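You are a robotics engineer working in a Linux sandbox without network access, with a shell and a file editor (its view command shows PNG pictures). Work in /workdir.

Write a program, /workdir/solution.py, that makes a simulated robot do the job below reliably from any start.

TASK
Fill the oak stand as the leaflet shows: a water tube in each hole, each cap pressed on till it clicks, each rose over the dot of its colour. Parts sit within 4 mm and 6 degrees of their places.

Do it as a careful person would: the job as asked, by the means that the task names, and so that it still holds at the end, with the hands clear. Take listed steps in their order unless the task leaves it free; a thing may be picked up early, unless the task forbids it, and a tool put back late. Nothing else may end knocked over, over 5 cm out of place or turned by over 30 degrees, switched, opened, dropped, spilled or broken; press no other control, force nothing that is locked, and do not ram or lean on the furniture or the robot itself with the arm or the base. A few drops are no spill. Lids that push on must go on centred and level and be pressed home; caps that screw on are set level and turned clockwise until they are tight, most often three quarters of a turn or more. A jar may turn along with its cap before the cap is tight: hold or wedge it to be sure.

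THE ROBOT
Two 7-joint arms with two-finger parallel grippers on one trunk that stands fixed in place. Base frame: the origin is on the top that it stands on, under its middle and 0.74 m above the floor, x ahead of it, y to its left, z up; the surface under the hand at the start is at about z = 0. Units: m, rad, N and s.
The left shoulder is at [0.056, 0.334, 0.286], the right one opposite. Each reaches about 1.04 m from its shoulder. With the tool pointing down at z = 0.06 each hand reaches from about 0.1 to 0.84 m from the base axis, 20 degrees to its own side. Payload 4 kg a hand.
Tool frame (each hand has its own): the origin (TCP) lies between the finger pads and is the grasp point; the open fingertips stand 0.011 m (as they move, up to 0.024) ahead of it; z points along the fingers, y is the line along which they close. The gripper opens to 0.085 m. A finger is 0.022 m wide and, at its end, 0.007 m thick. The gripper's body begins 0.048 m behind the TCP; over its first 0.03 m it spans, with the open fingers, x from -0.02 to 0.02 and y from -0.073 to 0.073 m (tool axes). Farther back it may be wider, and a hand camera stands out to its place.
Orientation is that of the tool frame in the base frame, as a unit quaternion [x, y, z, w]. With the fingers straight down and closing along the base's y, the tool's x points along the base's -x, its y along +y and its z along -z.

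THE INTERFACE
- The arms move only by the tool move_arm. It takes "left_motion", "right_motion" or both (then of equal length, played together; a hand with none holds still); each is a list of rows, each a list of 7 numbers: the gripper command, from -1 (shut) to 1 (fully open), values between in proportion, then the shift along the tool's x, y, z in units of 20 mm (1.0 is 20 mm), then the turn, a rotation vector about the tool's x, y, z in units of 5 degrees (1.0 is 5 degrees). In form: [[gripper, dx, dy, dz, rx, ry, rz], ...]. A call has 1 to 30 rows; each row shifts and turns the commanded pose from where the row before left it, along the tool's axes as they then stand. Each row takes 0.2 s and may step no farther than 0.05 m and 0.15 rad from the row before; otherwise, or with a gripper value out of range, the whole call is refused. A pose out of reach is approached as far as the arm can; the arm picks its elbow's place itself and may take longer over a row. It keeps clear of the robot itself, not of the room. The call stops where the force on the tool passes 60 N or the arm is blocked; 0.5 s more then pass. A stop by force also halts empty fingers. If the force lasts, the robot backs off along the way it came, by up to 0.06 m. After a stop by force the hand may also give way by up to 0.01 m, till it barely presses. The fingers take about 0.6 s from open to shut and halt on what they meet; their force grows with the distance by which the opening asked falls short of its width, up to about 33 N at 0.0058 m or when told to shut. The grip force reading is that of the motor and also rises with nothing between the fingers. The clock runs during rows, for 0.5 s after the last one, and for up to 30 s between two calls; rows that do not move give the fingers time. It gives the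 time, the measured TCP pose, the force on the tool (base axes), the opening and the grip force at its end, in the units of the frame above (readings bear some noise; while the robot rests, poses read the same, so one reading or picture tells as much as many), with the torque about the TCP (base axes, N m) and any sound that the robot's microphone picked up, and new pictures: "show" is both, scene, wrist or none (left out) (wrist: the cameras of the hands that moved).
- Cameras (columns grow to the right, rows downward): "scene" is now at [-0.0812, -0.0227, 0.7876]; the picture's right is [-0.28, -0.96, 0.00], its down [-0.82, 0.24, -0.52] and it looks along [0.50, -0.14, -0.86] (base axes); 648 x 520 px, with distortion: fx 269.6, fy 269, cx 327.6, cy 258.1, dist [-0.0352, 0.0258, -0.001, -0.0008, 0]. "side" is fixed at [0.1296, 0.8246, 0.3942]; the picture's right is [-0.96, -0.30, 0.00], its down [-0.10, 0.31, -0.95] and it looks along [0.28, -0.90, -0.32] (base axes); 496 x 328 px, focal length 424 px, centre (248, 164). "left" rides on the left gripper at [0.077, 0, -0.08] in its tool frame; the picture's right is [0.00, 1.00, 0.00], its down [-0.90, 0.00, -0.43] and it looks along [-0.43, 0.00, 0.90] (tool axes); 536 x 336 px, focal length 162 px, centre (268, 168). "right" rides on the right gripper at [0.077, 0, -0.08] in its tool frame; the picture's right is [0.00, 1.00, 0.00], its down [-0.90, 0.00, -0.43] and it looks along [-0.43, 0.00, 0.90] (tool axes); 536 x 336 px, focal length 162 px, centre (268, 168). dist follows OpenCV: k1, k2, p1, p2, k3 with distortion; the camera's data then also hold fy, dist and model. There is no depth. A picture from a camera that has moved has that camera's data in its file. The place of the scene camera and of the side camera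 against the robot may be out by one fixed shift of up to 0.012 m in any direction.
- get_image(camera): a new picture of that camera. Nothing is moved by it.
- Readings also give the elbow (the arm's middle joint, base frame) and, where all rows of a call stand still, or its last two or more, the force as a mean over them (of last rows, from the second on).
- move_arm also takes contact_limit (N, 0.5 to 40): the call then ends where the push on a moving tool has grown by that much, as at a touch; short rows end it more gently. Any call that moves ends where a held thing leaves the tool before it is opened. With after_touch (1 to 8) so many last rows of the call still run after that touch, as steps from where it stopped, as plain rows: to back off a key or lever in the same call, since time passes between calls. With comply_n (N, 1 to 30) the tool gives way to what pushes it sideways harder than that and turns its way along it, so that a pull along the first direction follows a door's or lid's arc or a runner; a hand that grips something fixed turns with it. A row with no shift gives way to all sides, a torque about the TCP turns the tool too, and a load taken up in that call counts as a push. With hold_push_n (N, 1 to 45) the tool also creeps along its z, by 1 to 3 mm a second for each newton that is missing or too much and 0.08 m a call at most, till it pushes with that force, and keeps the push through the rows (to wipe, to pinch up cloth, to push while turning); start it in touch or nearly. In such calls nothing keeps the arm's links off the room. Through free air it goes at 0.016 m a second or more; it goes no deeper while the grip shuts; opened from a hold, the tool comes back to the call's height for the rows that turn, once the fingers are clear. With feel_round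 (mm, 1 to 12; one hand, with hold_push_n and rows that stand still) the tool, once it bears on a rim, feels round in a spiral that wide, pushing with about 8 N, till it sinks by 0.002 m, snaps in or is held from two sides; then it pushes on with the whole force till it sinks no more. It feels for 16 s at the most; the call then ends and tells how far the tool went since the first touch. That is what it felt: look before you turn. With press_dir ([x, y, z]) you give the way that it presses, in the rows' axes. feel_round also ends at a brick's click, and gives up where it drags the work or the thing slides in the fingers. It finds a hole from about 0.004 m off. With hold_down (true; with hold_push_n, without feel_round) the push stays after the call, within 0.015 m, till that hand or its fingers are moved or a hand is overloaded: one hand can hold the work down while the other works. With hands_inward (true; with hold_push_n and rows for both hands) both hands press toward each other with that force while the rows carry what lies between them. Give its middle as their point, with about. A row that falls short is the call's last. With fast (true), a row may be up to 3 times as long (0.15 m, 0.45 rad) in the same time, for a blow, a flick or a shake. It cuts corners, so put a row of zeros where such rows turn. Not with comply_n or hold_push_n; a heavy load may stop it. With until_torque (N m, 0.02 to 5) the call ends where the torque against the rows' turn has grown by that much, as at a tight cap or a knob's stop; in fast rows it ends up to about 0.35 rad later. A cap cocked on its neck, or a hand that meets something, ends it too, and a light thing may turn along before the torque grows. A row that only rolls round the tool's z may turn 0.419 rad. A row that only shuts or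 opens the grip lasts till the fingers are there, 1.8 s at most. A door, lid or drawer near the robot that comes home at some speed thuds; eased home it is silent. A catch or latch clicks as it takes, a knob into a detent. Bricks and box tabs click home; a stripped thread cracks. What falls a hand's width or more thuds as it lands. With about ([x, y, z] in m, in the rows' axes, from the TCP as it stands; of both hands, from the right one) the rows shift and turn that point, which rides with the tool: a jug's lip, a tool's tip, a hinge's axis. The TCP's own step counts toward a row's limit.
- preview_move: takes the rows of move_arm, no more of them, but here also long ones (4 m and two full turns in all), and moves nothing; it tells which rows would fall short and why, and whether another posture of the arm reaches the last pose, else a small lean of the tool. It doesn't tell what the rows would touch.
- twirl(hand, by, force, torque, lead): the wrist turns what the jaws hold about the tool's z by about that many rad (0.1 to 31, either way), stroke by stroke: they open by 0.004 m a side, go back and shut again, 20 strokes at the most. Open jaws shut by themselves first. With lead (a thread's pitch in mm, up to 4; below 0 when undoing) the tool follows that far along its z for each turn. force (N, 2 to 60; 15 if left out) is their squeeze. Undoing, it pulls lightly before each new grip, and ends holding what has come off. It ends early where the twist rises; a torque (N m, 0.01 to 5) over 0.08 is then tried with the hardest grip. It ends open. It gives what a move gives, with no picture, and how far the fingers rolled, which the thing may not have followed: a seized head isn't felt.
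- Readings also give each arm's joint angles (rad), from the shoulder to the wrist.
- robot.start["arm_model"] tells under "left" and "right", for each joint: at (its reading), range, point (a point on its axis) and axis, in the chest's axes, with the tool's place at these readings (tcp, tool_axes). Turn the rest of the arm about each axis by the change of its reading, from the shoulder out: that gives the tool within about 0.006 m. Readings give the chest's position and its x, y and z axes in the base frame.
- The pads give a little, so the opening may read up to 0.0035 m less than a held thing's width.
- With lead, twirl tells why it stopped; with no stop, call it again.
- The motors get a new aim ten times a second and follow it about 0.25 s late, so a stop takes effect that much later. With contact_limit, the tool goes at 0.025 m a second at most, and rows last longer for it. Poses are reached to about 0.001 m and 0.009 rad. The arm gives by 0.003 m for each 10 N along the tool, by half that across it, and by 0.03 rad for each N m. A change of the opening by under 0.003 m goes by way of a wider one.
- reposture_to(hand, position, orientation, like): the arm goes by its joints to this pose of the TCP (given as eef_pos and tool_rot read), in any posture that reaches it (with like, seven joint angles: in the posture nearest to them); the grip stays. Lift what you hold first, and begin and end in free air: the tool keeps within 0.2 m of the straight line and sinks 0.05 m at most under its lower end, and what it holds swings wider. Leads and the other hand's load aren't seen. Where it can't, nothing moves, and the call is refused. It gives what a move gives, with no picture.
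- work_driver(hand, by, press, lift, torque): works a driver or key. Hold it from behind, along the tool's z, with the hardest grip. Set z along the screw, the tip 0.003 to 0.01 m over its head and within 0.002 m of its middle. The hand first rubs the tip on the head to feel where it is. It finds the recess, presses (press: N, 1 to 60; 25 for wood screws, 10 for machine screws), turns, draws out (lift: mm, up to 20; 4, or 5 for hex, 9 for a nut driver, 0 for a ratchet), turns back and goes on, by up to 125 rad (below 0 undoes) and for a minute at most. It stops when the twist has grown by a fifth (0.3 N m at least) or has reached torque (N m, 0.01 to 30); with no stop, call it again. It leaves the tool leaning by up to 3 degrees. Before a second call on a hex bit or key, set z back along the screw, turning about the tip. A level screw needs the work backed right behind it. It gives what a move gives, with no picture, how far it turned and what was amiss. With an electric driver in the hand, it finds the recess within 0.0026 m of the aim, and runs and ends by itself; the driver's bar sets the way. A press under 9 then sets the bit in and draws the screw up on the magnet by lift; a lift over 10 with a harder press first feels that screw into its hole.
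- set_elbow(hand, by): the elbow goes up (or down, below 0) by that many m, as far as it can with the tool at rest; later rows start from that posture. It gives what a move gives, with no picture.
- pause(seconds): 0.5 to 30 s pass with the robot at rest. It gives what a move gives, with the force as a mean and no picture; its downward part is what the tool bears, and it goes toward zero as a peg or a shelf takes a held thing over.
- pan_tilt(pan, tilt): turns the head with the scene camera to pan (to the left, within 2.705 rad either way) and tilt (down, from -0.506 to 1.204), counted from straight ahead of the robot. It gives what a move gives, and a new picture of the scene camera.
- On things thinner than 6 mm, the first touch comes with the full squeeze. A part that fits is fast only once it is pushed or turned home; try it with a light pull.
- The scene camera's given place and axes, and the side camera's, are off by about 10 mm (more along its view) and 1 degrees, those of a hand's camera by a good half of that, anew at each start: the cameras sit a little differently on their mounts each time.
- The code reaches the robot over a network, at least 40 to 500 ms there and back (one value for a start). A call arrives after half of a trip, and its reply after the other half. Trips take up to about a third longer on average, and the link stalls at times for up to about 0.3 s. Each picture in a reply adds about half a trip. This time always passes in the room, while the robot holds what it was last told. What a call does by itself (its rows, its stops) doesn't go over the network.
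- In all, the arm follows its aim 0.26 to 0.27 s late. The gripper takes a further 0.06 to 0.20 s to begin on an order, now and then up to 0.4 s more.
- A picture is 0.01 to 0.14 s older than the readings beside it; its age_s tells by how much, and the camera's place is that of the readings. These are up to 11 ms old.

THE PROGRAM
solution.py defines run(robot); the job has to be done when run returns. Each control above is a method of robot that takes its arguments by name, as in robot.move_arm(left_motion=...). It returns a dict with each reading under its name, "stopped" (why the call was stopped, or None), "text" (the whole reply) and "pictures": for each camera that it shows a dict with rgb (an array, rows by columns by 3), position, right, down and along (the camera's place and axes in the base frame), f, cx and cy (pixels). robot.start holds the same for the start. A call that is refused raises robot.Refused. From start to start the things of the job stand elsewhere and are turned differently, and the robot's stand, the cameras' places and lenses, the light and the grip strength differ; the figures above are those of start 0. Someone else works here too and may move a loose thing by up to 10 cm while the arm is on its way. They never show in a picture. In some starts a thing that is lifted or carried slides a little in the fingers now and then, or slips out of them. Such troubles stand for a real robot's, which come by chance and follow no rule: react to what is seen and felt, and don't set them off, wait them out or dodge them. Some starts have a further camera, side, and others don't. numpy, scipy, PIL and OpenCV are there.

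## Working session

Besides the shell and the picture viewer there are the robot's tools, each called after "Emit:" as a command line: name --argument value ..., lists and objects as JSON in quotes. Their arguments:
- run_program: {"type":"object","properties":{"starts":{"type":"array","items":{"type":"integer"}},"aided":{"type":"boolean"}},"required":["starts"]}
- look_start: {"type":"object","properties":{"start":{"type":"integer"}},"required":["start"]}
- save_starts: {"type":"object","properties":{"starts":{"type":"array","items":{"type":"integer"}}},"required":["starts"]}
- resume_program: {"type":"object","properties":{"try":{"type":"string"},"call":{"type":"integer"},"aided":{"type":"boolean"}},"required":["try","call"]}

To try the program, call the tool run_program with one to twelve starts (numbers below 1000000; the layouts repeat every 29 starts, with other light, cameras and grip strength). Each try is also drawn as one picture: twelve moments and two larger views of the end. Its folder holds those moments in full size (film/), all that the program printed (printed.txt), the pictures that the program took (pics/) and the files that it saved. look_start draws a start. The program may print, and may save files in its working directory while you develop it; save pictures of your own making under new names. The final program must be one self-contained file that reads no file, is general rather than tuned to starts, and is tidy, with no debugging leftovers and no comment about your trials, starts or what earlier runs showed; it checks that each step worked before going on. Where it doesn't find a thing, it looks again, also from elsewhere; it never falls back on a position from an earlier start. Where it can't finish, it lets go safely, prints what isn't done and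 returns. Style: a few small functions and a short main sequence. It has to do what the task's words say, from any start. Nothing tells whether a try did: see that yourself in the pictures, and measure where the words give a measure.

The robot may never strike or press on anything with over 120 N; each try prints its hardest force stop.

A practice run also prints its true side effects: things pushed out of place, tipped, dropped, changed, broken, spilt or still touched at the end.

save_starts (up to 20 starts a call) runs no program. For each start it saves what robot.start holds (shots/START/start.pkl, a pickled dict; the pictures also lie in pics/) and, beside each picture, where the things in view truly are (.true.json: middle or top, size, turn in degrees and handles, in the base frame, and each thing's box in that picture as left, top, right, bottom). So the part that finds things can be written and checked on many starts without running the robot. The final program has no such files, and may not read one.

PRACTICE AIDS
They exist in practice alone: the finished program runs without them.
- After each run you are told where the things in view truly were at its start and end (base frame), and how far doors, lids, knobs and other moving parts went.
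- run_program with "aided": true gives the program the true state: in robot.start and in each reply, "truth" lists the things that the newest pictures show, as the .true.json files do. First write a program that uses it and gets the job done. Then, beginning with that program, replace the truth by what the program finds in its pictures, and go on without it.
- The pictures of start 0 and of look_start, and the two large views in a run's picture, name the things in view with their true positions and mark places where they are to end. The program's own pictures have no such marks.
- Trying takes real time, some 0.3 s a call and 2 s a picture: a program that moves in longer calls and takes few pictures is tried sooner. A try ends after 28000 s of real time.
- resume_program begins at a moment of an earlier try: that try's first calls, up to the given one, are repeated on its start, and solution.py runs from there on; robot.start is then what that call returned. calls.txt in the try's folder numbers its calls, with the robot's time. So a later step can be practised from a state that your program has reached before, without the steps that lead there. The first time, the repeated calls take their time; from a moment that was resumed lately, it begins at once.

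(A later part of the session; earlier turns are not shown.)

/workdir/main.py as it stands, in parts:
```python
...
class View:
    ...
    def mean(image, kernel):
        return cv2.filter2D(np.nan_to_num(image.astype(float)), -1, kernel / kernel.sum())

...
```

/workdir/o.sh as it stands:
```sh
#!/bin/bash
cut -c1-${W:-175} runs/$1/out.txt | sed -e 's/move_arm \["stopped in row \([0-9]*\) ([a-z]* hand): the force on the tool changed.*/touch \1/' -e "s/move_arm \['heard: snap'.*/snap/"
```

View /workdir/v/a.png

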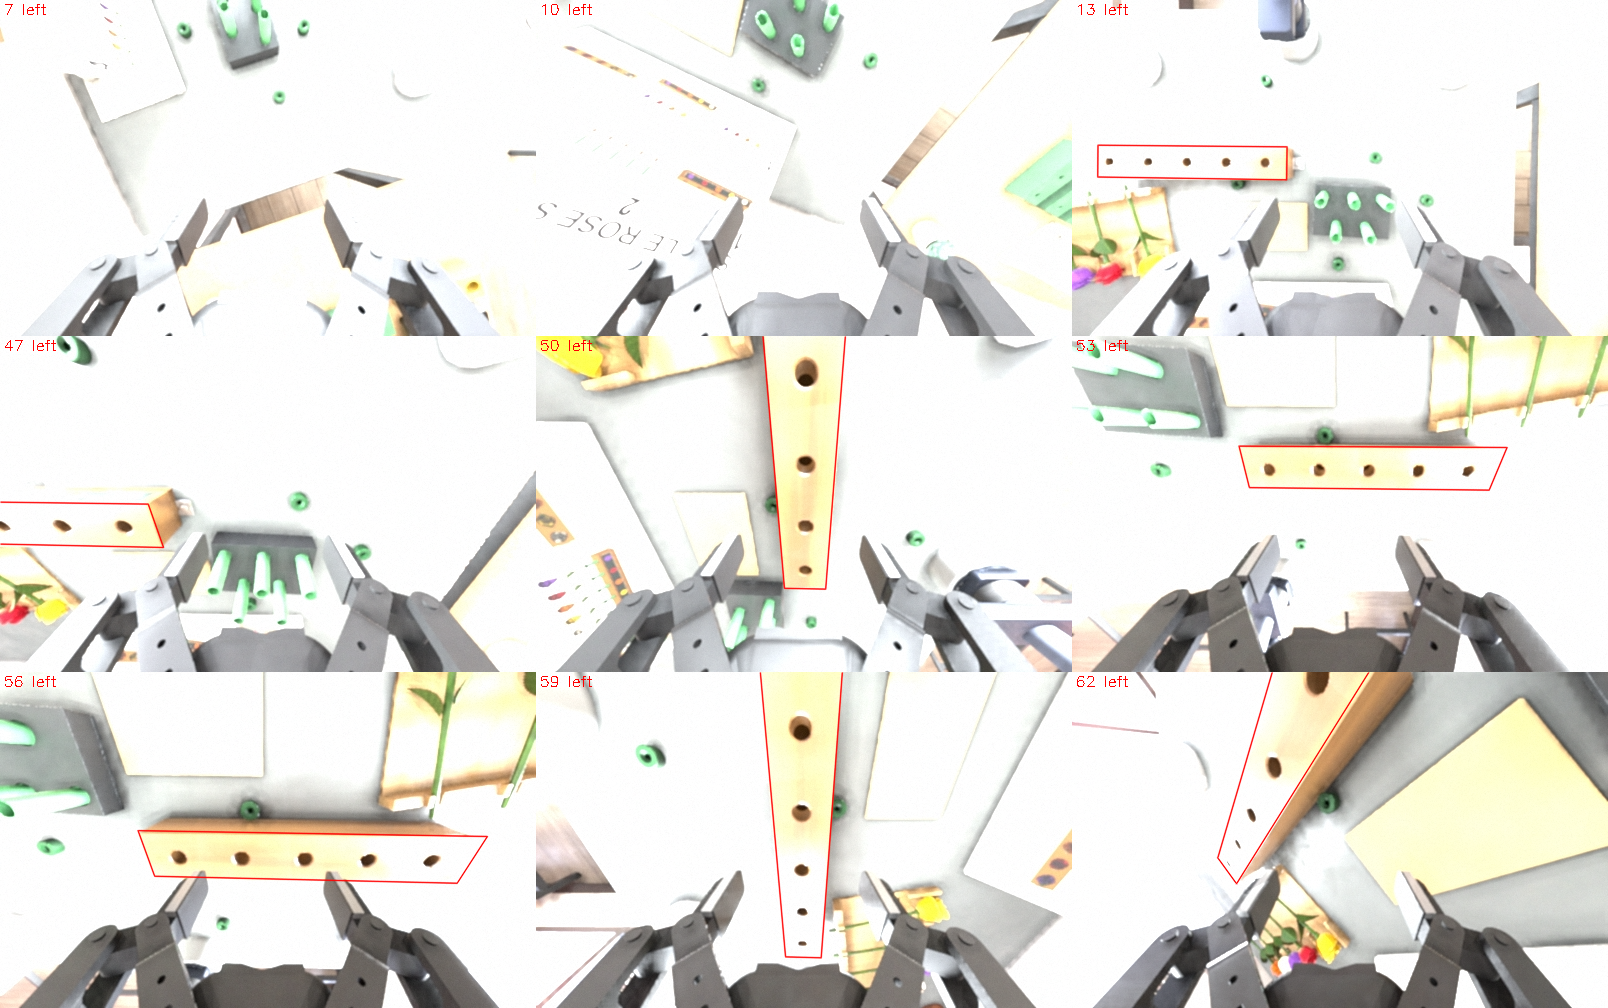

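```bash
cd /workdir && ls shots | wc -l; python3 - <<'E'
import glob,cv2,numpy as np,os
rows=[]
for d in sorted(glob.glob('shots/*'),key=lambda s:int(s.split('/')[-1])):
    r=[int(d.split('/')[-1])]
    for c in('left','right'):
        f=glob.glob(d+f'/pics/*{c}.png')
        im=cv2.imread(f[0])[:190]
        r+=[int(np.median(im.mean(2))),round((im.min(2)>=250).mean(),2), int(np.median(cv2.imread(f[0])[310:330,230:300]))]
    rows.append(r)
for r in rows: print(r)
E
ls runs | tail -70 | tr '\n' ' '
```

```text
29
[0, 128, np.float64(0.0), 208, 92, np.float64(0.0), 50]
[1, 89, np.float64(0.0), 52, 87, np.float64(0.0), 49]
[2, 125, np.float64(0.0), 151, 113, np.float64(0.0), 83]
[3, 133, np.float64(0.03), 87, 123, np.float64(0.0), 73]
[4, 95, np.float64(0.0), 53, 108, np.float64(0.0), 70]
[5, 89, np.float64(0.0), 50, 100, np.float64(0.0), 58]
[6, 98, np.float64(0.0), 50, 93, np.float64(0.0), 45]
[7, 125, np.float64(0.0), 207, 99, np.float64(0.0), 57]
[8, 99, np.float64(0.0), 55, 83, np.float64(0.0), 53]
[9, 94, np.float64(0.0), 47, 81, np.float64(0.0), 45]
[10, 104, np.float64(0.0), 55, 115, np.float64(0.04), 56]
[11, 121, np.float64(0.0), 79, 94, np.float64(0.0), 203]
[12, 87, np.float64(0.0), 176, 78, np.float64(0.0), 45]
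[13, 128, np.float64(0.0), 69, 96, np.float64(0.0), 44]
[14, 98, np.float64(0.0), 50, 99, np.float64(0.0), 57]
[15, 140, np.float64(0.0), 199, 116, np.float64(0.0), 59]
[16, 101, np.float64(0.0), 189, 88, np.float64(0.0), 157]
[17, 146, np.float64(0.02), 255, 115, np.float64(0.01), 61]
[18, 111, np.float64(0.0), 58, 95, np.float64(0.0), 144]
[19, 89, np.float64(0.0), 51, 82, np.float64(0.0), 51]
[20, 94, np.float64(0.0), 42, 94, np.float64(0.0), 50]
[21, 96, np.float64(0.0), 166, 124, np.float64(0.0), 223]
[22, 254, np.float64(0.7), 156, 74, np.float64(0.0), 41]
[23, 132, np.float64(0.0), 76, 96, np.float64(0.0), 56]
[24, 115, np.float64(0.0), 69, 108, np.float64(0.0), 60]
[25, 97, np.float64(0.0), 54, 90, np.float64(0.0), 49]
[26, 117, np.float64(0.0), 61, 132, np.float64(0.0), 83]
[27, 108, np.float64(0.0), 186, 107, np.float64(0.0), 58]
[28, 142, np.float64(0.0), 81, 121, np.float64(0.0), 74]
003_start8 004_start0 005_start0 005_start20 005_start6 005_start8 006_start0 007_start0 008_start0 009_start0 010_start0 011_start0 012_start0 013_start101 013_start102 013_start103 013_start104 014_start0 015_start0 016_start0 017_start0 018_start0 019_start14 019_start19 019_start26 019_start8 020_start0 021_start3 022_start14 022_start8 023_start14 024_start1 024_start15 024_start8 024_start9 025_start1 025_start15 025_start8 025_start9 026_start15 027_start15 028_start14 028_start15 029_start14 029_start15 030_start0 030_start1 030_start14 030_start15 030_start3 030_start6 030_start8 030_start9 031_start22 031_start9 
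```

Emit:
save_starts --starts '[200,201,202,203,204,205,206,207,208,209,210,211,212,213,214,215,216,217,218,219]'

```text
shots/200: start.pkl, pics/000_scene.true.json, pics/000_right.true.json, pics/000_left.true.json, pics/000_side.true.json
shots/201: start.pkl, pics/000_scene.true.json, pics/000_right.true.json, pics/000_left.true.json, pics/000_side.true.json
shots/202: start.pkl, pics/000_scene.true.json, pics/000_right.true.json, pics/000_left.true.json, pics/000_side.true.json
shots/203: start.pkl, pics/000_scene.true.json, pics/000_right.true.json, pics/000_left.true.json, pics/000_side.true.json
shots/204: start.pkl, pics/000_scene.true.json, pics/000_right.true.json, pics/000_left.true.json, pics/000_side.true.json
shots/205: start.pkl, pics/000_scene.true.json, pics/000_right.true.json, pics/000_left.true.json, pics/000_side.true.json
shots/206: start.pkl, pics/000_scene.true.json, pics/000_right.true.json, pics/000_left.true.json, pics/000_side.true.json
shots/207: start.pkl, pics/000_scene.true.json, pics/000_right.true.json, pics/000_left.true.json, pics/000_side.true.json
shots/208: start.pkl, pics/000_scene.true.json, pics/000_right.true.json, pics/000_left.true.json, pics/000_side.true.json
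shots/209: start.pkl, pics/000_scene.true.json, pics/000_right.true.json, pics/000_left.true.json, pics/000_side.true.json
shots/210: start.pkl, pics/000_scene.true.json, pics/000_right.true.json, pics/000_left.true.json, pics/000_side.true.json
shots/211: start.pkl, pics/000_scene.true.json, pics/000_right.true.json, pics/000_left.true.json, pics/000_side.true.json
shots/212: start.pkl, pics/000_scene.true.json, pics/000_right.true.json, pics/000_left.true.json, pics/000_side.true.json
shots/213: start.pkl, pics/000_scene.true.json, pics/000_right.true.json, pics/000_left.true.json, pics/000_side.true.json
shots/214: start.pkl, pics/000_scene.true.json, pics/000_right.true.json, pics/000_left.true.json, pics/000_side.true.json
shots/215: start.pkl, pics/000_scene.true.json, pics/000_right.true.json, pics/000_left.true.json, pics/000_side.true.json
shots/216: start.pkl, pics/000_scene.true.json, pics/000_right.true.json, pics/000_left.true.json, pics/000_side.true.json
shots/217: start.pkl, pics/000_scene.true.json, pics/000_right.true.json, pics/000_left.true.json, pics/000_side.true.json
shots/218: start.pkl, pics/000_scene.true.json, pics/000_right.true.json, pics/000_left.true.json, pics/000_side.true.json
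shots/219: start.pkl, pics/000_scene.true.json, pics/000_right.true.json, pics/000_left.true.json, pics/000_side.true.json
```

Emit:
save_starts --starts '[220,221,222,223,224,225,226,227,228,229,230,231,232,233,234,235,236,237,238,239]'

```text
shots/220: start.pkl, pics/000_scene.true.json, pics/000_right.true.json, pics/000_left.true.json, pics/000_side.true.json
shots/221: start.pkl, pics/000_scene.true.json, pics/000_right.true.json, pics/000_left.true.json, pics/000_side.true.json
shots/222: start.pkl, pics/000_scene.true.json, pics/000_right.true.json, pics/000_left.true.json, pics/000_side.true.json
shots/223: start.pkl, pics/000_scene.true.json, pics/000_right.true.json, pics/000_left.true.json, pics/000_side.true.json
shots/224: start.pkl, pics/000_scene.true.json, pics/000_right.true.json, pics/000_left.true.json, pics/000_side.true.json
shots/225: start.pkl, pics/000_scene.true.json, pics/000_right.true.json, pics/000_left.true.json, pics/000_side.true.json
shots/226: start.pkl, pics/000_scene.true.json, pics/000_right.true.json, pics/000_left.true.json, pics/000_side.true.json
shots/227: start.pkl, pics/000_scene.true.json, pics/000_right.true.json, pics/000_left.true.json, pics/000_side.true.json
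shots/228: start.pkl, pics/000_scene.true.json, pics/000_right.true.json, pics/000_left.true.json, pics/000_side.true.json
shots/229: start.pkl, pics/000_scene.true.json, pics/000_right.true.json, pics/000_left.true.json, pics/000_side.true.json
shots/230: start.pkl, pics/000_scene.true.json, pics/000_right.true.json, pics/000_left.true.json, pics/000_side.true.json
shots/231: start.pkl, pics/000_scene.true.json, pics/000_right.true.json, pics/000_left.true.json, pics/000_side.true.json
shots/232: start.pkl, pics/000_scene.true.json, pics/000_right.true.json, pics/000_left.true.json, pics/000_side.true.json
shots/233: start.pkl, pics/000_scene.true.json, pics/000_right.true.json, pics/000_left.true.json, pics/000_side.true.json
shots/234: start.pkl, pics/000_scene.true.json, pics/000_right.true.json, pics/000_left.true.json, pics/000_side.true.json
shots/235: start.pkl, pics/000_scene.true.json, pics/000_right.true.json, pics/000_left.true.json, pics/000_side.true.json
shots/236: start.pkl, pics/000_scene.true.json, pics/000_right.true.json, pics/000_left.true.json, pics/000_side.true.json
shots/237: start.pkl, pics/000_scene.true.json, pics/000_right.true.json, pics/000_left.true.json, pics/000_side.true.json
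shots/238: start.pkl, pics/000_scene.true.json, pics/000_right.true.json, pics/000_left.true.json, pics/000_side.true.json
shots/239: start.pkl, pics/000_scene.true.json, pics/000_right.true.json, pics/000_left.true.json, pics/000_side.true.json
```

Emit:
save_starts --starts '[240,241,242,243,244,245,246,247,248,249,250,251,252,253,254,255,256,257,258,259]'

```text
shots/240: start.pkl, pics/000_scene.true.json, pics/000_right.true.json, pics/000_left.true.json, pics/000_side.true.json
shots/241: start.pkl, pics/000_scene.true.json, pics/000_right.true.json, pics/000_left.true.json, pics/000_side.true.json
shots/242: start.pkl, pics/000_scene.true.json, pics/000_right.true.json, pics/000_left.true.json, pics/000_side.true.json
shots/243: start.pkl, pics/000_scene.true.json, pics/000_right.true.json, pics/000_left.true.json, pics/000_side.true.json
shots/244: start.pkl, pics/000_scene.true.json, pics/000_right.true.json, pics/000_left.true.json, pics/000_side.true.json
shots/245: start.pkl, pics/000_scene.true.json, pics/000_right.true.json, pics/000_left.true.json, pics/000_side.true.json
shots/246: start.pkl, pics/000_scene.true.json, pics/000_right.true.json, pics/000_left.true.json, pics/000_side.true.json
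shots/247: start.pkl, pics/000_scene.true.json, pics/000_right.true.json, pics/000_left.true.json, pics/000_side.true.json
shots/248: start.pkl, pics/000_scene.true.json, pics/000_right.true.json, pics/000_left.true.json, pics/000_side.true.json
shots/249: start.pkl, pics/000_scene.true.json, pics/000_right.true.json, pics/000_left.true.json, pics/000_side.true.json
shots/250: start.pkl, pics/000_scene.true.json, pics/000_right.true.json, pics/000_left.true.json, pics/000_side.true.json
shots/251: start.pkl, pics/000_scene.true.json, pics/000_right.true.json, pics/000_left.true.json, pics/000_side.true.json
shots/252: start.pkl, pics/000_scene.true.json, pics/000_right.true.json, pics/000_left.true.json, pics/000_side.true.json
shots/253: start.pkl, pics/000_scene.true.json, pics/000_right.true.json, pics/000_left.true.json, pics/000_side.true.json
shots/254: start.pkl, pics/000_scene.true.json, pics/000_right.true.json, pics/000_left.true.json, pics/000_side.true.json
shots/255: start.pkl, pics/000_scene.true.json, pics/000_right.true.json, pics/000_left.true.json, pics/000_side.true.json
shots/256: start.pkl, pics/000_scene.true.json, pics/000_right.true.json, pics/000_left.true.json, pics/000_side.true.json
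shots/257: start.pkl, pics/000_scene.true.json, pics/000_right.true.json, pics/000_left.true.json, pics/000_side.true.json
shots/258: start.pkl, pics/000_scene.true.json, pics/000_right.true.json, pics/000_left.true.json, pics/000_side.true.json
shots/259: start.pkl, pics/000_scene.true.json, pics/000_right.true.json, pics/000_left.true.json, pics/000_side.true.json
```

Emit:
save_starts --starts '[260,261,262,263,264,265,266,267,268,269,270,271,272,273,274,275,276,277,278,279]'

```text
shots/260: start.pkl, pics/000_scene.true.json, pics/000_right.true.json, pics/000_left.true.json, pics/000_side.true.json
shots/261: start.pkl, pics/000_scene.true.json, pics/000_right.true.json, pics/000_left.true.json, pics/000_side.true.json
shots/262: start.pkl, pics/000_scene.true.json, pics/000_right.true.json, pics/000_left.true.json, pics/000_side.true.json
shots/263: start.pkl, pics/000_scene.true.json, pics/000_right.true.json, pics/000_left.true.json, pics/000_side.true.json
shots/264: start.pkl, pics/000_scene.true.json, pics/000_right.true.json, pics/000_left.true.json, pics/000_side.true.json
shots/265: start.pkl, pics/000_scene.true.json, pics/000_right.true.json, pics/000_left.true.json, pics/000_side.true.json
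shots/266: start.pkl, pics/000_scene.true.json, pics/000_right.true.json, pics/000_left.true.json, pics/000_side.true.json
shots/267: start.pkl, pics/000_scene.true.json, pics/000_right.true.json, pics/000_left.true.json, pics/000_side.true.json
shots/268: start.pkl, pics/000_scene.true.json, pics/000_right.true.json, pics/000_left.true.json, pics/000_side.true.json
shots/269: start.pkl, pics/000_scene.true.json, pics/000_right.true.json, pics/000_left.true.json, pics/000_side.true.json
shots/270: start.pkl, pics/000_scene.true.json, pics/000_right.true.json, pics/000_left.true.json, pics/000_side.true.json
shots/271: start.pkl, pics/000_scene.true.json, pics/000_right.true.json, pics/000_left.true.json, pics/000_side.true.json
shots/272: start.pkl, pics/000_scene.true.json, pics/000_right.true.json, pics/000_left.true.json, pics/000_side.true.json
shots/273: start.pkl, pics/000_scene.true.json, pics/000_right.true.json, pics/000_left.true.json, pics/000_side.true.json
shots/274: start.pkl, pics/000_scene.true.json, pics/000_right.true.json, pics/000_left.true.json, pics/000_side.true.json
shots/275: start.pkl, pics/000_scene.true.json, pics/000_right.true.json, pics/000_left.true.json, pics/000_side.true.json
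shots/276: start.pkl, pics/000_scene.true.json, pics/000_right.true.json, pics/000_left.true.json, pics/000_side.true.json
shots/277: start.pkl, pics/000_scene.true.json, pics/000_right.true.json, pics/000_left.true.json, pics/000_side.true.json
shots/278: start.pkl, pics/000_scene.true.json, pics/000_right.true.json, pics/000_left.true.json, pics/000_side.true.json
shots/279: start.pkl, pics/000_scene.true.json, pics/000_right.true.json, pics/000_left.true.json, pics/000_side.true.json
```

```bash
cd /workdir; cat > survey.py <<'E'
import glob,cv2,numpy as np,os
rows=[]
for d in sorted(glob.glob('shots/*'),key=lambda s:int(s.split('/')[-1])):
    for c in('left','right'):
        f=glob.glob(d+f'/pics/*{c}.png')
        im=cv2.imread(f[0])[:190].astype(np.float32); g=im.mean(2)
        noise=np.median(abs(g-cv2.GaussianBlur(g,(0,0),1.5)))*1.48
        rows.append((int(d.split('/')[-1]),c,int(np.median(g)),float((im.max(2)>=250).mean()),float(noise),f[0]))
print(len(rows))
rows.sort(key=lambda r:r[2])
print('dark',[r[:3] for r in rows[:12]]); print('bright',[(*r[:3],round(r[3],2)) for r in rows[-14:]])
print('noise',[(r[0],r[1],round(r[4],1)) for r in sorted(rows,key=lambda r:-r[4])[:8]])
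ims=[]
for r in rows[:4]+rows[-8:]:
    im=cv2.imread(r[5]); cv2.putText(im,f'{r[0]} {r[1]}',(3,14),0,0.5,(0,0,255),1); ims.append(im)
cv2.imwrite('v/a.png',np.vstack([np.hstack(ims[i:i+3]) for i in range(0,12,3)]))
E
python3 survey.py
```

```text
218
dark [(236, 'right', 69), (22, 'right', 74), (253, 'right', 76), (254, 'right', 76), (203, 'left', 77), (208, 'left', 77), (12, 'right', 78), (268, 'left', 78), (9, 'right', 81), (270, 'right', 81), (19, 'right', 82), (8, 'right', 83)]
bright [(212, 'left', 135, 0.05), (204, 'left', 137, 0.02), (210, 'left', 138, 0.0), (263, 'left', 138, 0.0), (240, 'left', 139, 0.0), (15, 'left', 140, 0.03), (28, 'left', 142, 0.0), (247, 'left', 144, 0.14), (251, 'left', 145, 0.07), (17, 'left', 146, 0.02), (257, 'left', 147, 0.0), (243, 'left', 149, 0.02), (216, 'left', 157, 0.03), (22, 'left', 254, 0.79)]
noise [(225, 'right', 1.9), (204, 'left', 1.8), (247, 'left', 1.8), (269, 'left', 1.8), (269, 'right', 1.7), (216, 'left', 1.7), (264, 'right', 1.6), (240, 'left', 1.6)]
```

View /workdir/v/a.png

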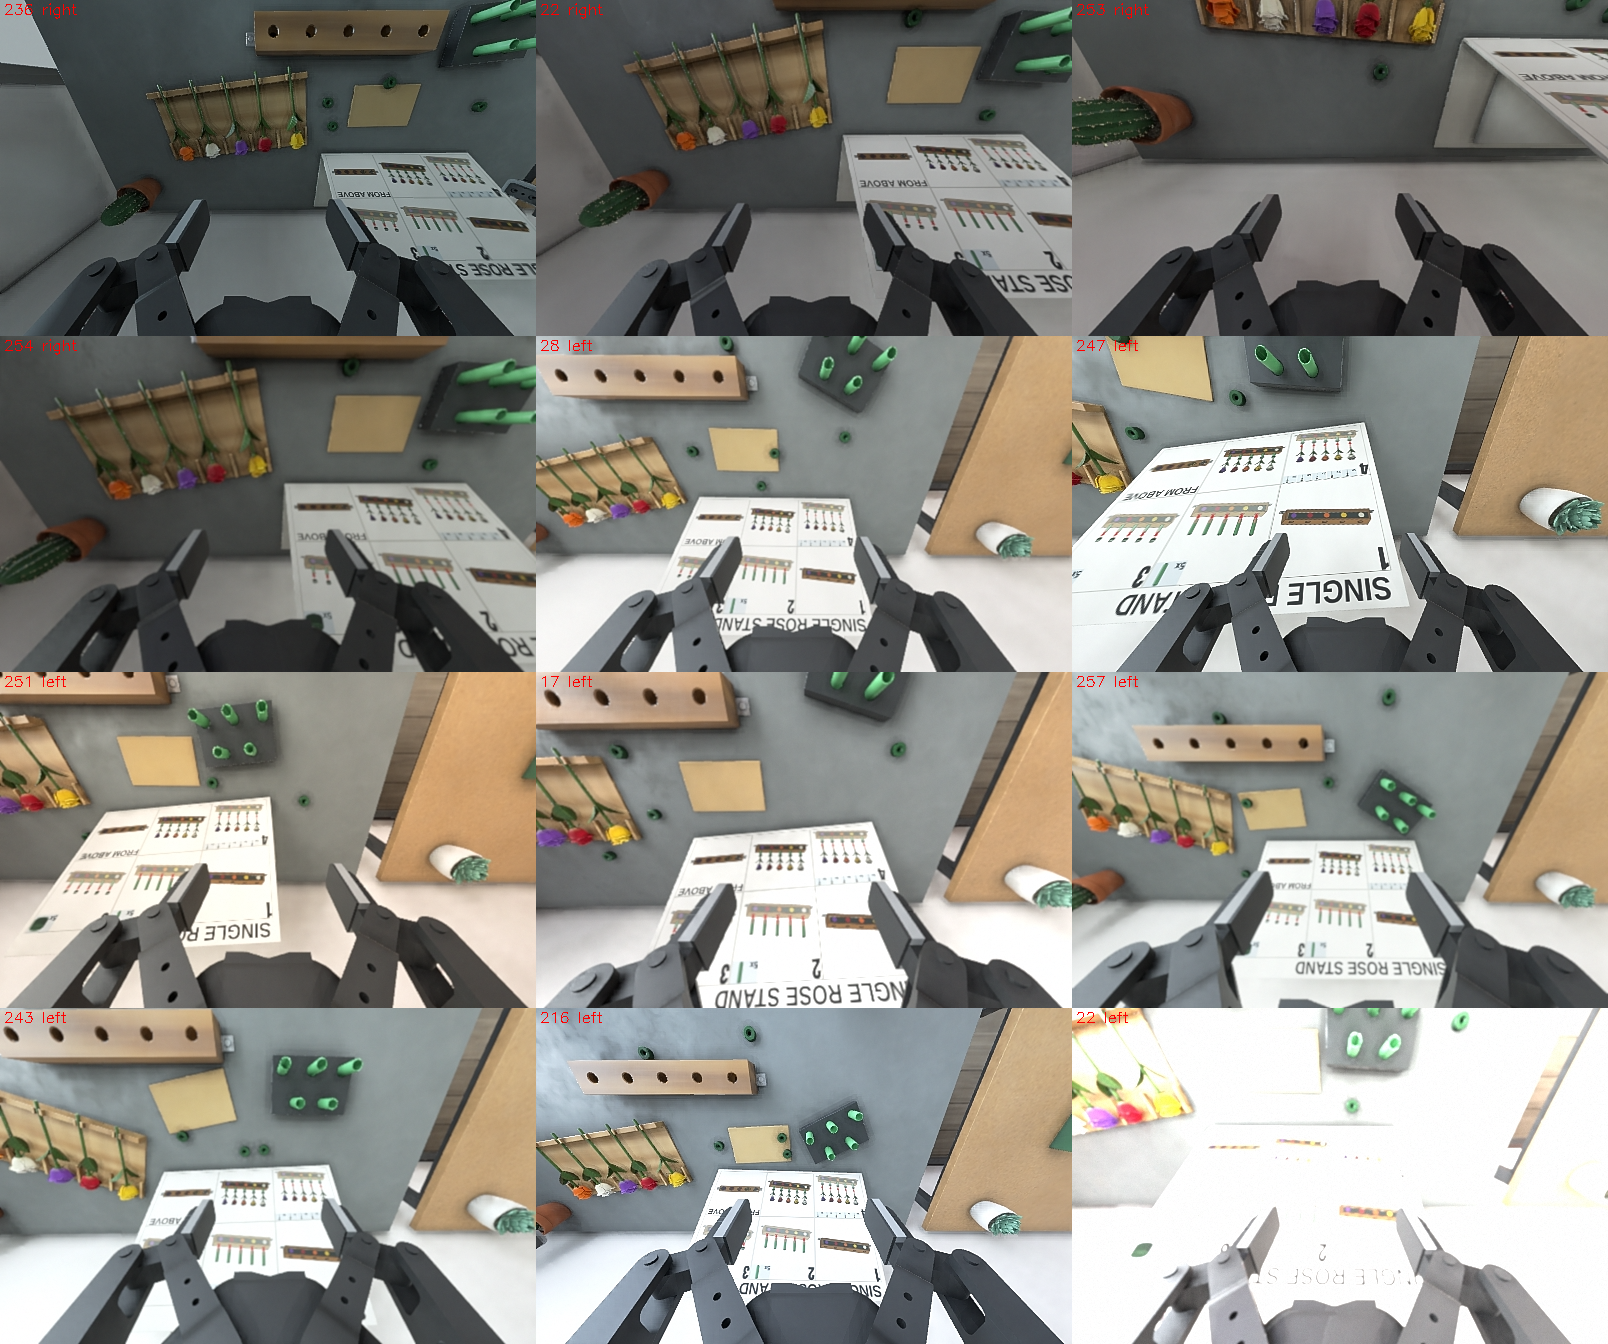

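```bash
cd /workdir && W=230 ./o.sh 031_start9 | sed -n '/STATE \[1, 1, 1, 1, 1\]/,$p' | head -70
```

```text
226 STATE [1, 1, 1, 1, 1] t=480 cpu 43
228 PICK cap 0 right (0, 0) [337.5 215.    1.5] lean 0.0@0 t=495
229   measure cap [341.2 213.9   1.5] lean 0.0@0 moved [ 3.7 -1.1  0. ] turned 0.0 [0.98] err [ 0.2 -1.1  1. ] true tilt 0
231   measure cap [340.9 214.2   1.6] lean 0.0@0 moved [-0.4  0.3  0.1] turned 0.0 [0.93 1.  ] err [-0.1 -0.8  1.1] true tilt 0
231   hollow 1.00
235   picked 22.7 42.3
237   carried [163.7  13.2 162.3] cam 180 22.6 41.9 [ 0.8  0.4 -0.6  2.   0.3  0.8  1.6]
239   watch True left 29 wanted [-333.  -23.] dist 158.8 tilt 30 [-0.1  0.5 -0.7  2.2 -0.1  0.8  0.6]
241   measure cap [165.2  13.4 134.5] lean 4.6@-177 moved [ 0.1 -0.4 -1.3] turned 4.6 [0.9  0.48] err [-0.3 -0.7 -0.1] true tilt 0
243   watch True left 45 wanted [-303.    7.] dist 159.3 tilt 30 [-0.3  1.1 -1.4  2.   0.7  0.9  2.5]
245   measure cap [164.8  13.6 134.8] lean 2.0@151 moved [-0.1 -0.2 -0.8] turned 2.0 [0.88 0.49] err [-0.4 -0.3  0.3] true tilt 0
245   offset [-2.5  1.3  0. ]
245   measure tube [166.1  13.1  11.7] lean 0.8@175 moved [ 0.6 -1.2 -0.3] turned 0.8 [1. 1.] err [ 0.6  0.1 -0.3] true tilt 0
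245   seated tube [-0.2 -1.1 -0.3] [1. 1.] err [ 0.6  0.1 -0.3] true tilt 0
249     . touch 3
250     . move_arm ['the right tool went since the first touch: [0.0024, -0.0005, -0.0083]', 'heard: snap', 'stopped in row 2 (right hand): it sank and bears again, or is held from two sides; the commanded pose is now the measured
250   push True foot [ 2.   0.3 -8.6] F [-0.4, -0.2, 2.4]
255   seated cap [0.4 0.1 0.3] [0.9 1. ] err [-0.4  0.4 -0.2] true tilt 0
255   is_seated True err [-0.8  0.3 -0.5] true tilt 0
255 STATE [2, 1, 1, 1, 1] t=550 cpu 45
259 PICK cap 1 left (0, 0) [ 332.5 -142.5    1.5] lean 0.0@0 t=561
260   measure cap [ 337.4 -143.     1.5] lean 0.0@0 moved [ 4.9 -0.5  0. ] turned 0.0 [0.93] err [ 0.4 -0.   1. ] true tilt 0
262   measure cap [ 337.1 -142.7    1. ] lean 0.0@0 moved [-0.3  0.4 -0.5] turned 0.0 [1.   0.95] err [0.1 0.3 0.5] true tilt 0
262   hollow 1.09
266   picked 23.2 41.9
268   carried [163.4 -57.2 163.6] cam -180 23.2 42.1 [ 0.6  0.6 -1.   1.9  0.6  1.   1.2]
270   watch True right -30 wanted [ 24. 334.] dist 160.1 tilt 30 [ 0.1  0.4 -0.2  2.3 -0.4  0.9  1. ]
272   measure cap [163.8 -57.  137.7] lean 1.2@-23 moved [-0.8  0.5  0.4] turned 1.2 [0.64 0.98] err [-0.1  1.   0.2] true tilt 0
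272   offset [ 1.3 -2.5  0. ]
272   measure tube [163.7 -57.5  11.7] lean 0.6@-62 moved [-1.3 -0.  -0.3] turned 0.6 [1. 1.] err [-0.1  0.1 -0.3] true tilt 0
272   seated tube [-1.1 -0.5 -0.3] [1. 1.] err [-0.1  0.1 -0.3] true tilt 0
275     . touch 3
276     . move_arm ['the left tool went since the first touch: [-0.0009, 0.0019, -0.0004]']
276   push False foot [-1.   1.8 -0.1] F [-0.2, 0.4, 7.2]
279   watch True right 0 wanted [ 54. 364.] dist 190.9 tilt 30 [ 0.3  0.6 -0.3  1.8 -0.1  1.2  1.1]
281   measure cap [164.  -58.1 134.3] lean 1.4@9 moved [-0.3 -0.2  0.2] turned 1.3 [0.64 0.93] err [-0.8 -0.1  0.8] true tilt 1
281   offset [-2.4  1.5  0. ]
281   measure tube [164.7 -58.5  11.5] lean 0.5@-70 moved [-0.4 -0.9 -0.5] turned 0.5 [1. 1.] err [-0.2  0.2 -0.5] true tilt 0
281   seated tube [-0.2 -1.4 -0.5] [1. 1.] err [-0.2  0.2 -0.5] true tilt 0
283     . touch 3
284     . move_arm ['the left tool went since the first touch: [0.0018, -0.0009, -0.0071]', 'stopped in row 2 (left hand): it sank and bears again, or is held from two sides; the commanded pose is now the measured one']
284   push False foot [ 2.1 -2.2 -6.9] F [0.7, 0.5, 1.5]
288   watch True right -60 wanted [ -5. 305.] dist 160.4 tilt 30 [ 0.7  0.4  0.6  2.3 -0.9  1.  -2. ]
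290   measure cap [166.3 -60.2 136.7] lean 12.5@-164 moved [ 0.6 -0.6  0.4] turned 13.0 [0.63 0.76] err [-0.  -0.5  0.1] true tilt 12
290   offset [-2.7 -0.9  0. ]
290   measure tube [165.2 -57.7  12. ] lean 0.0@-179 moved [ 0. -0.  0.] turned 0.0 [0. 0.] err [ -0.8 -71.7   0. ] true tilt 0
290   seated tube [-0. -0.  0.] [0. 0.] err [ -0.8 -71.7   0. ] true tilt 0
293   measure cap [163.2 -58.2 136.3] lean 0.8@154 moved [ 0.   0.3 -0.6] turned 0.4 [0.62 0.78] err [ 0.1 -0.2 -0.2] true tilt 1
293   offset [2.8 0.5 0. ]
293   measure tube [160.8 -57.9  12.5] lean 13.0@-0 moved [ 0.1 -0.2  0. ] turned 13.0 [0.26 0.02] err [  3.8 -71.9  -0.5] true tilt 0
293   seated tube [13.6 -0.2 -1.5] [0.26 0.02] err [  3.8 -71.9  -0.5] true tilt 0
297     . move_arm ['the left tool went since the first touch: [0.0026, -0.0011, -0.0002]']
297   push False foot [  3.5  -0.9 -39.2] F [-2.9, 3.5, 10.3]
300   watch True right -15 wanted [ 34. 344.] dist 189.2 tilt 30 [ 0.8  0.7  0.4  1.7 -0.6  1.3 -2. ]
302   measure cap [172.1 -58.5 134. ] lean 5.9@-34 moved [-0.2 -0.   0.3] turned 5.2 [0.63 0.96] err [-0.4  0.1  0.5] true tilt 1
302   offset [ 0.1 -2.8  0. ]
302   measure tube [165.2 -57.7  12. ] lean 0.0@-113 moved [ 0. -0. -0.] turned 0.0 [0. 0.] err [ -0.8 -71.7  -0. ] true tilt 0
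302   seated tube [ 0. -0. -0.] [0. 0.] err [ -0.8 -71.7  -0. ] true tilt 0
305   measure cap [165.8 -60.9 137.7] lean 4.2@146 moved [-0.1  0.1  0.1] turned 4.3 [0.6 1. ] err [-0.6  0.4  0.2] true tilt 5
305   offset [-2.7 -0.7  0. ]
305   measure tube [165.2 -57.7  12. ] lean 0.0@-133 moved [ 0. -0.  0.] turned 0.0 [0. 0.] err [ -0.8 -71.7   0. ] true tilt 0
305   seated tube [-0. -0.  0.] [0. 0.] err [ -0.8 -71.7   0. ] true tilt 0
308   measure cap [162.9 -58.1 137.1] lean 3.9@-45 moved [ 0.1 -0.2 -0. ] turned 3.8 [0.62 0.98] err [ 0.2 -0.4  0.6] true tilt 1
308   offset [-1.3  2.5  0. ]
308   measure tube [163.5 -56.7  12.4] lean 6.0@-33 moved [ 0.1 -0.2  0.3] turned 6.0 [0.26 0.  ] err [ 2.  71.   0.1] true tilt 0
308   seated tube [ 5.4 -3.6 -0.1] [0.26 0.  ] err [ 2.  71.   0.1] true tilt 0
314     . move_arm ['the left tool went since the first touch: [0.0098, -0.0069, -0.0003]']
314   push False foot [  9.8  -6.8 -39. ] F [-0.4, 4.6, 7.2]
317   watch True right 0 wanted [ -0. 310.] dist 190.4 tilt 30 [ 0.2  0.6 -0.4  1.8 -0.   1.2  1. ]
319   measure cap [174.3 -63.8 135.9] lean 3.6@123 moved [0.1 0.3 0.1] turned 3.7 [0.7 1. ] err [0.1 0.5 0.3] true tilt 5
```

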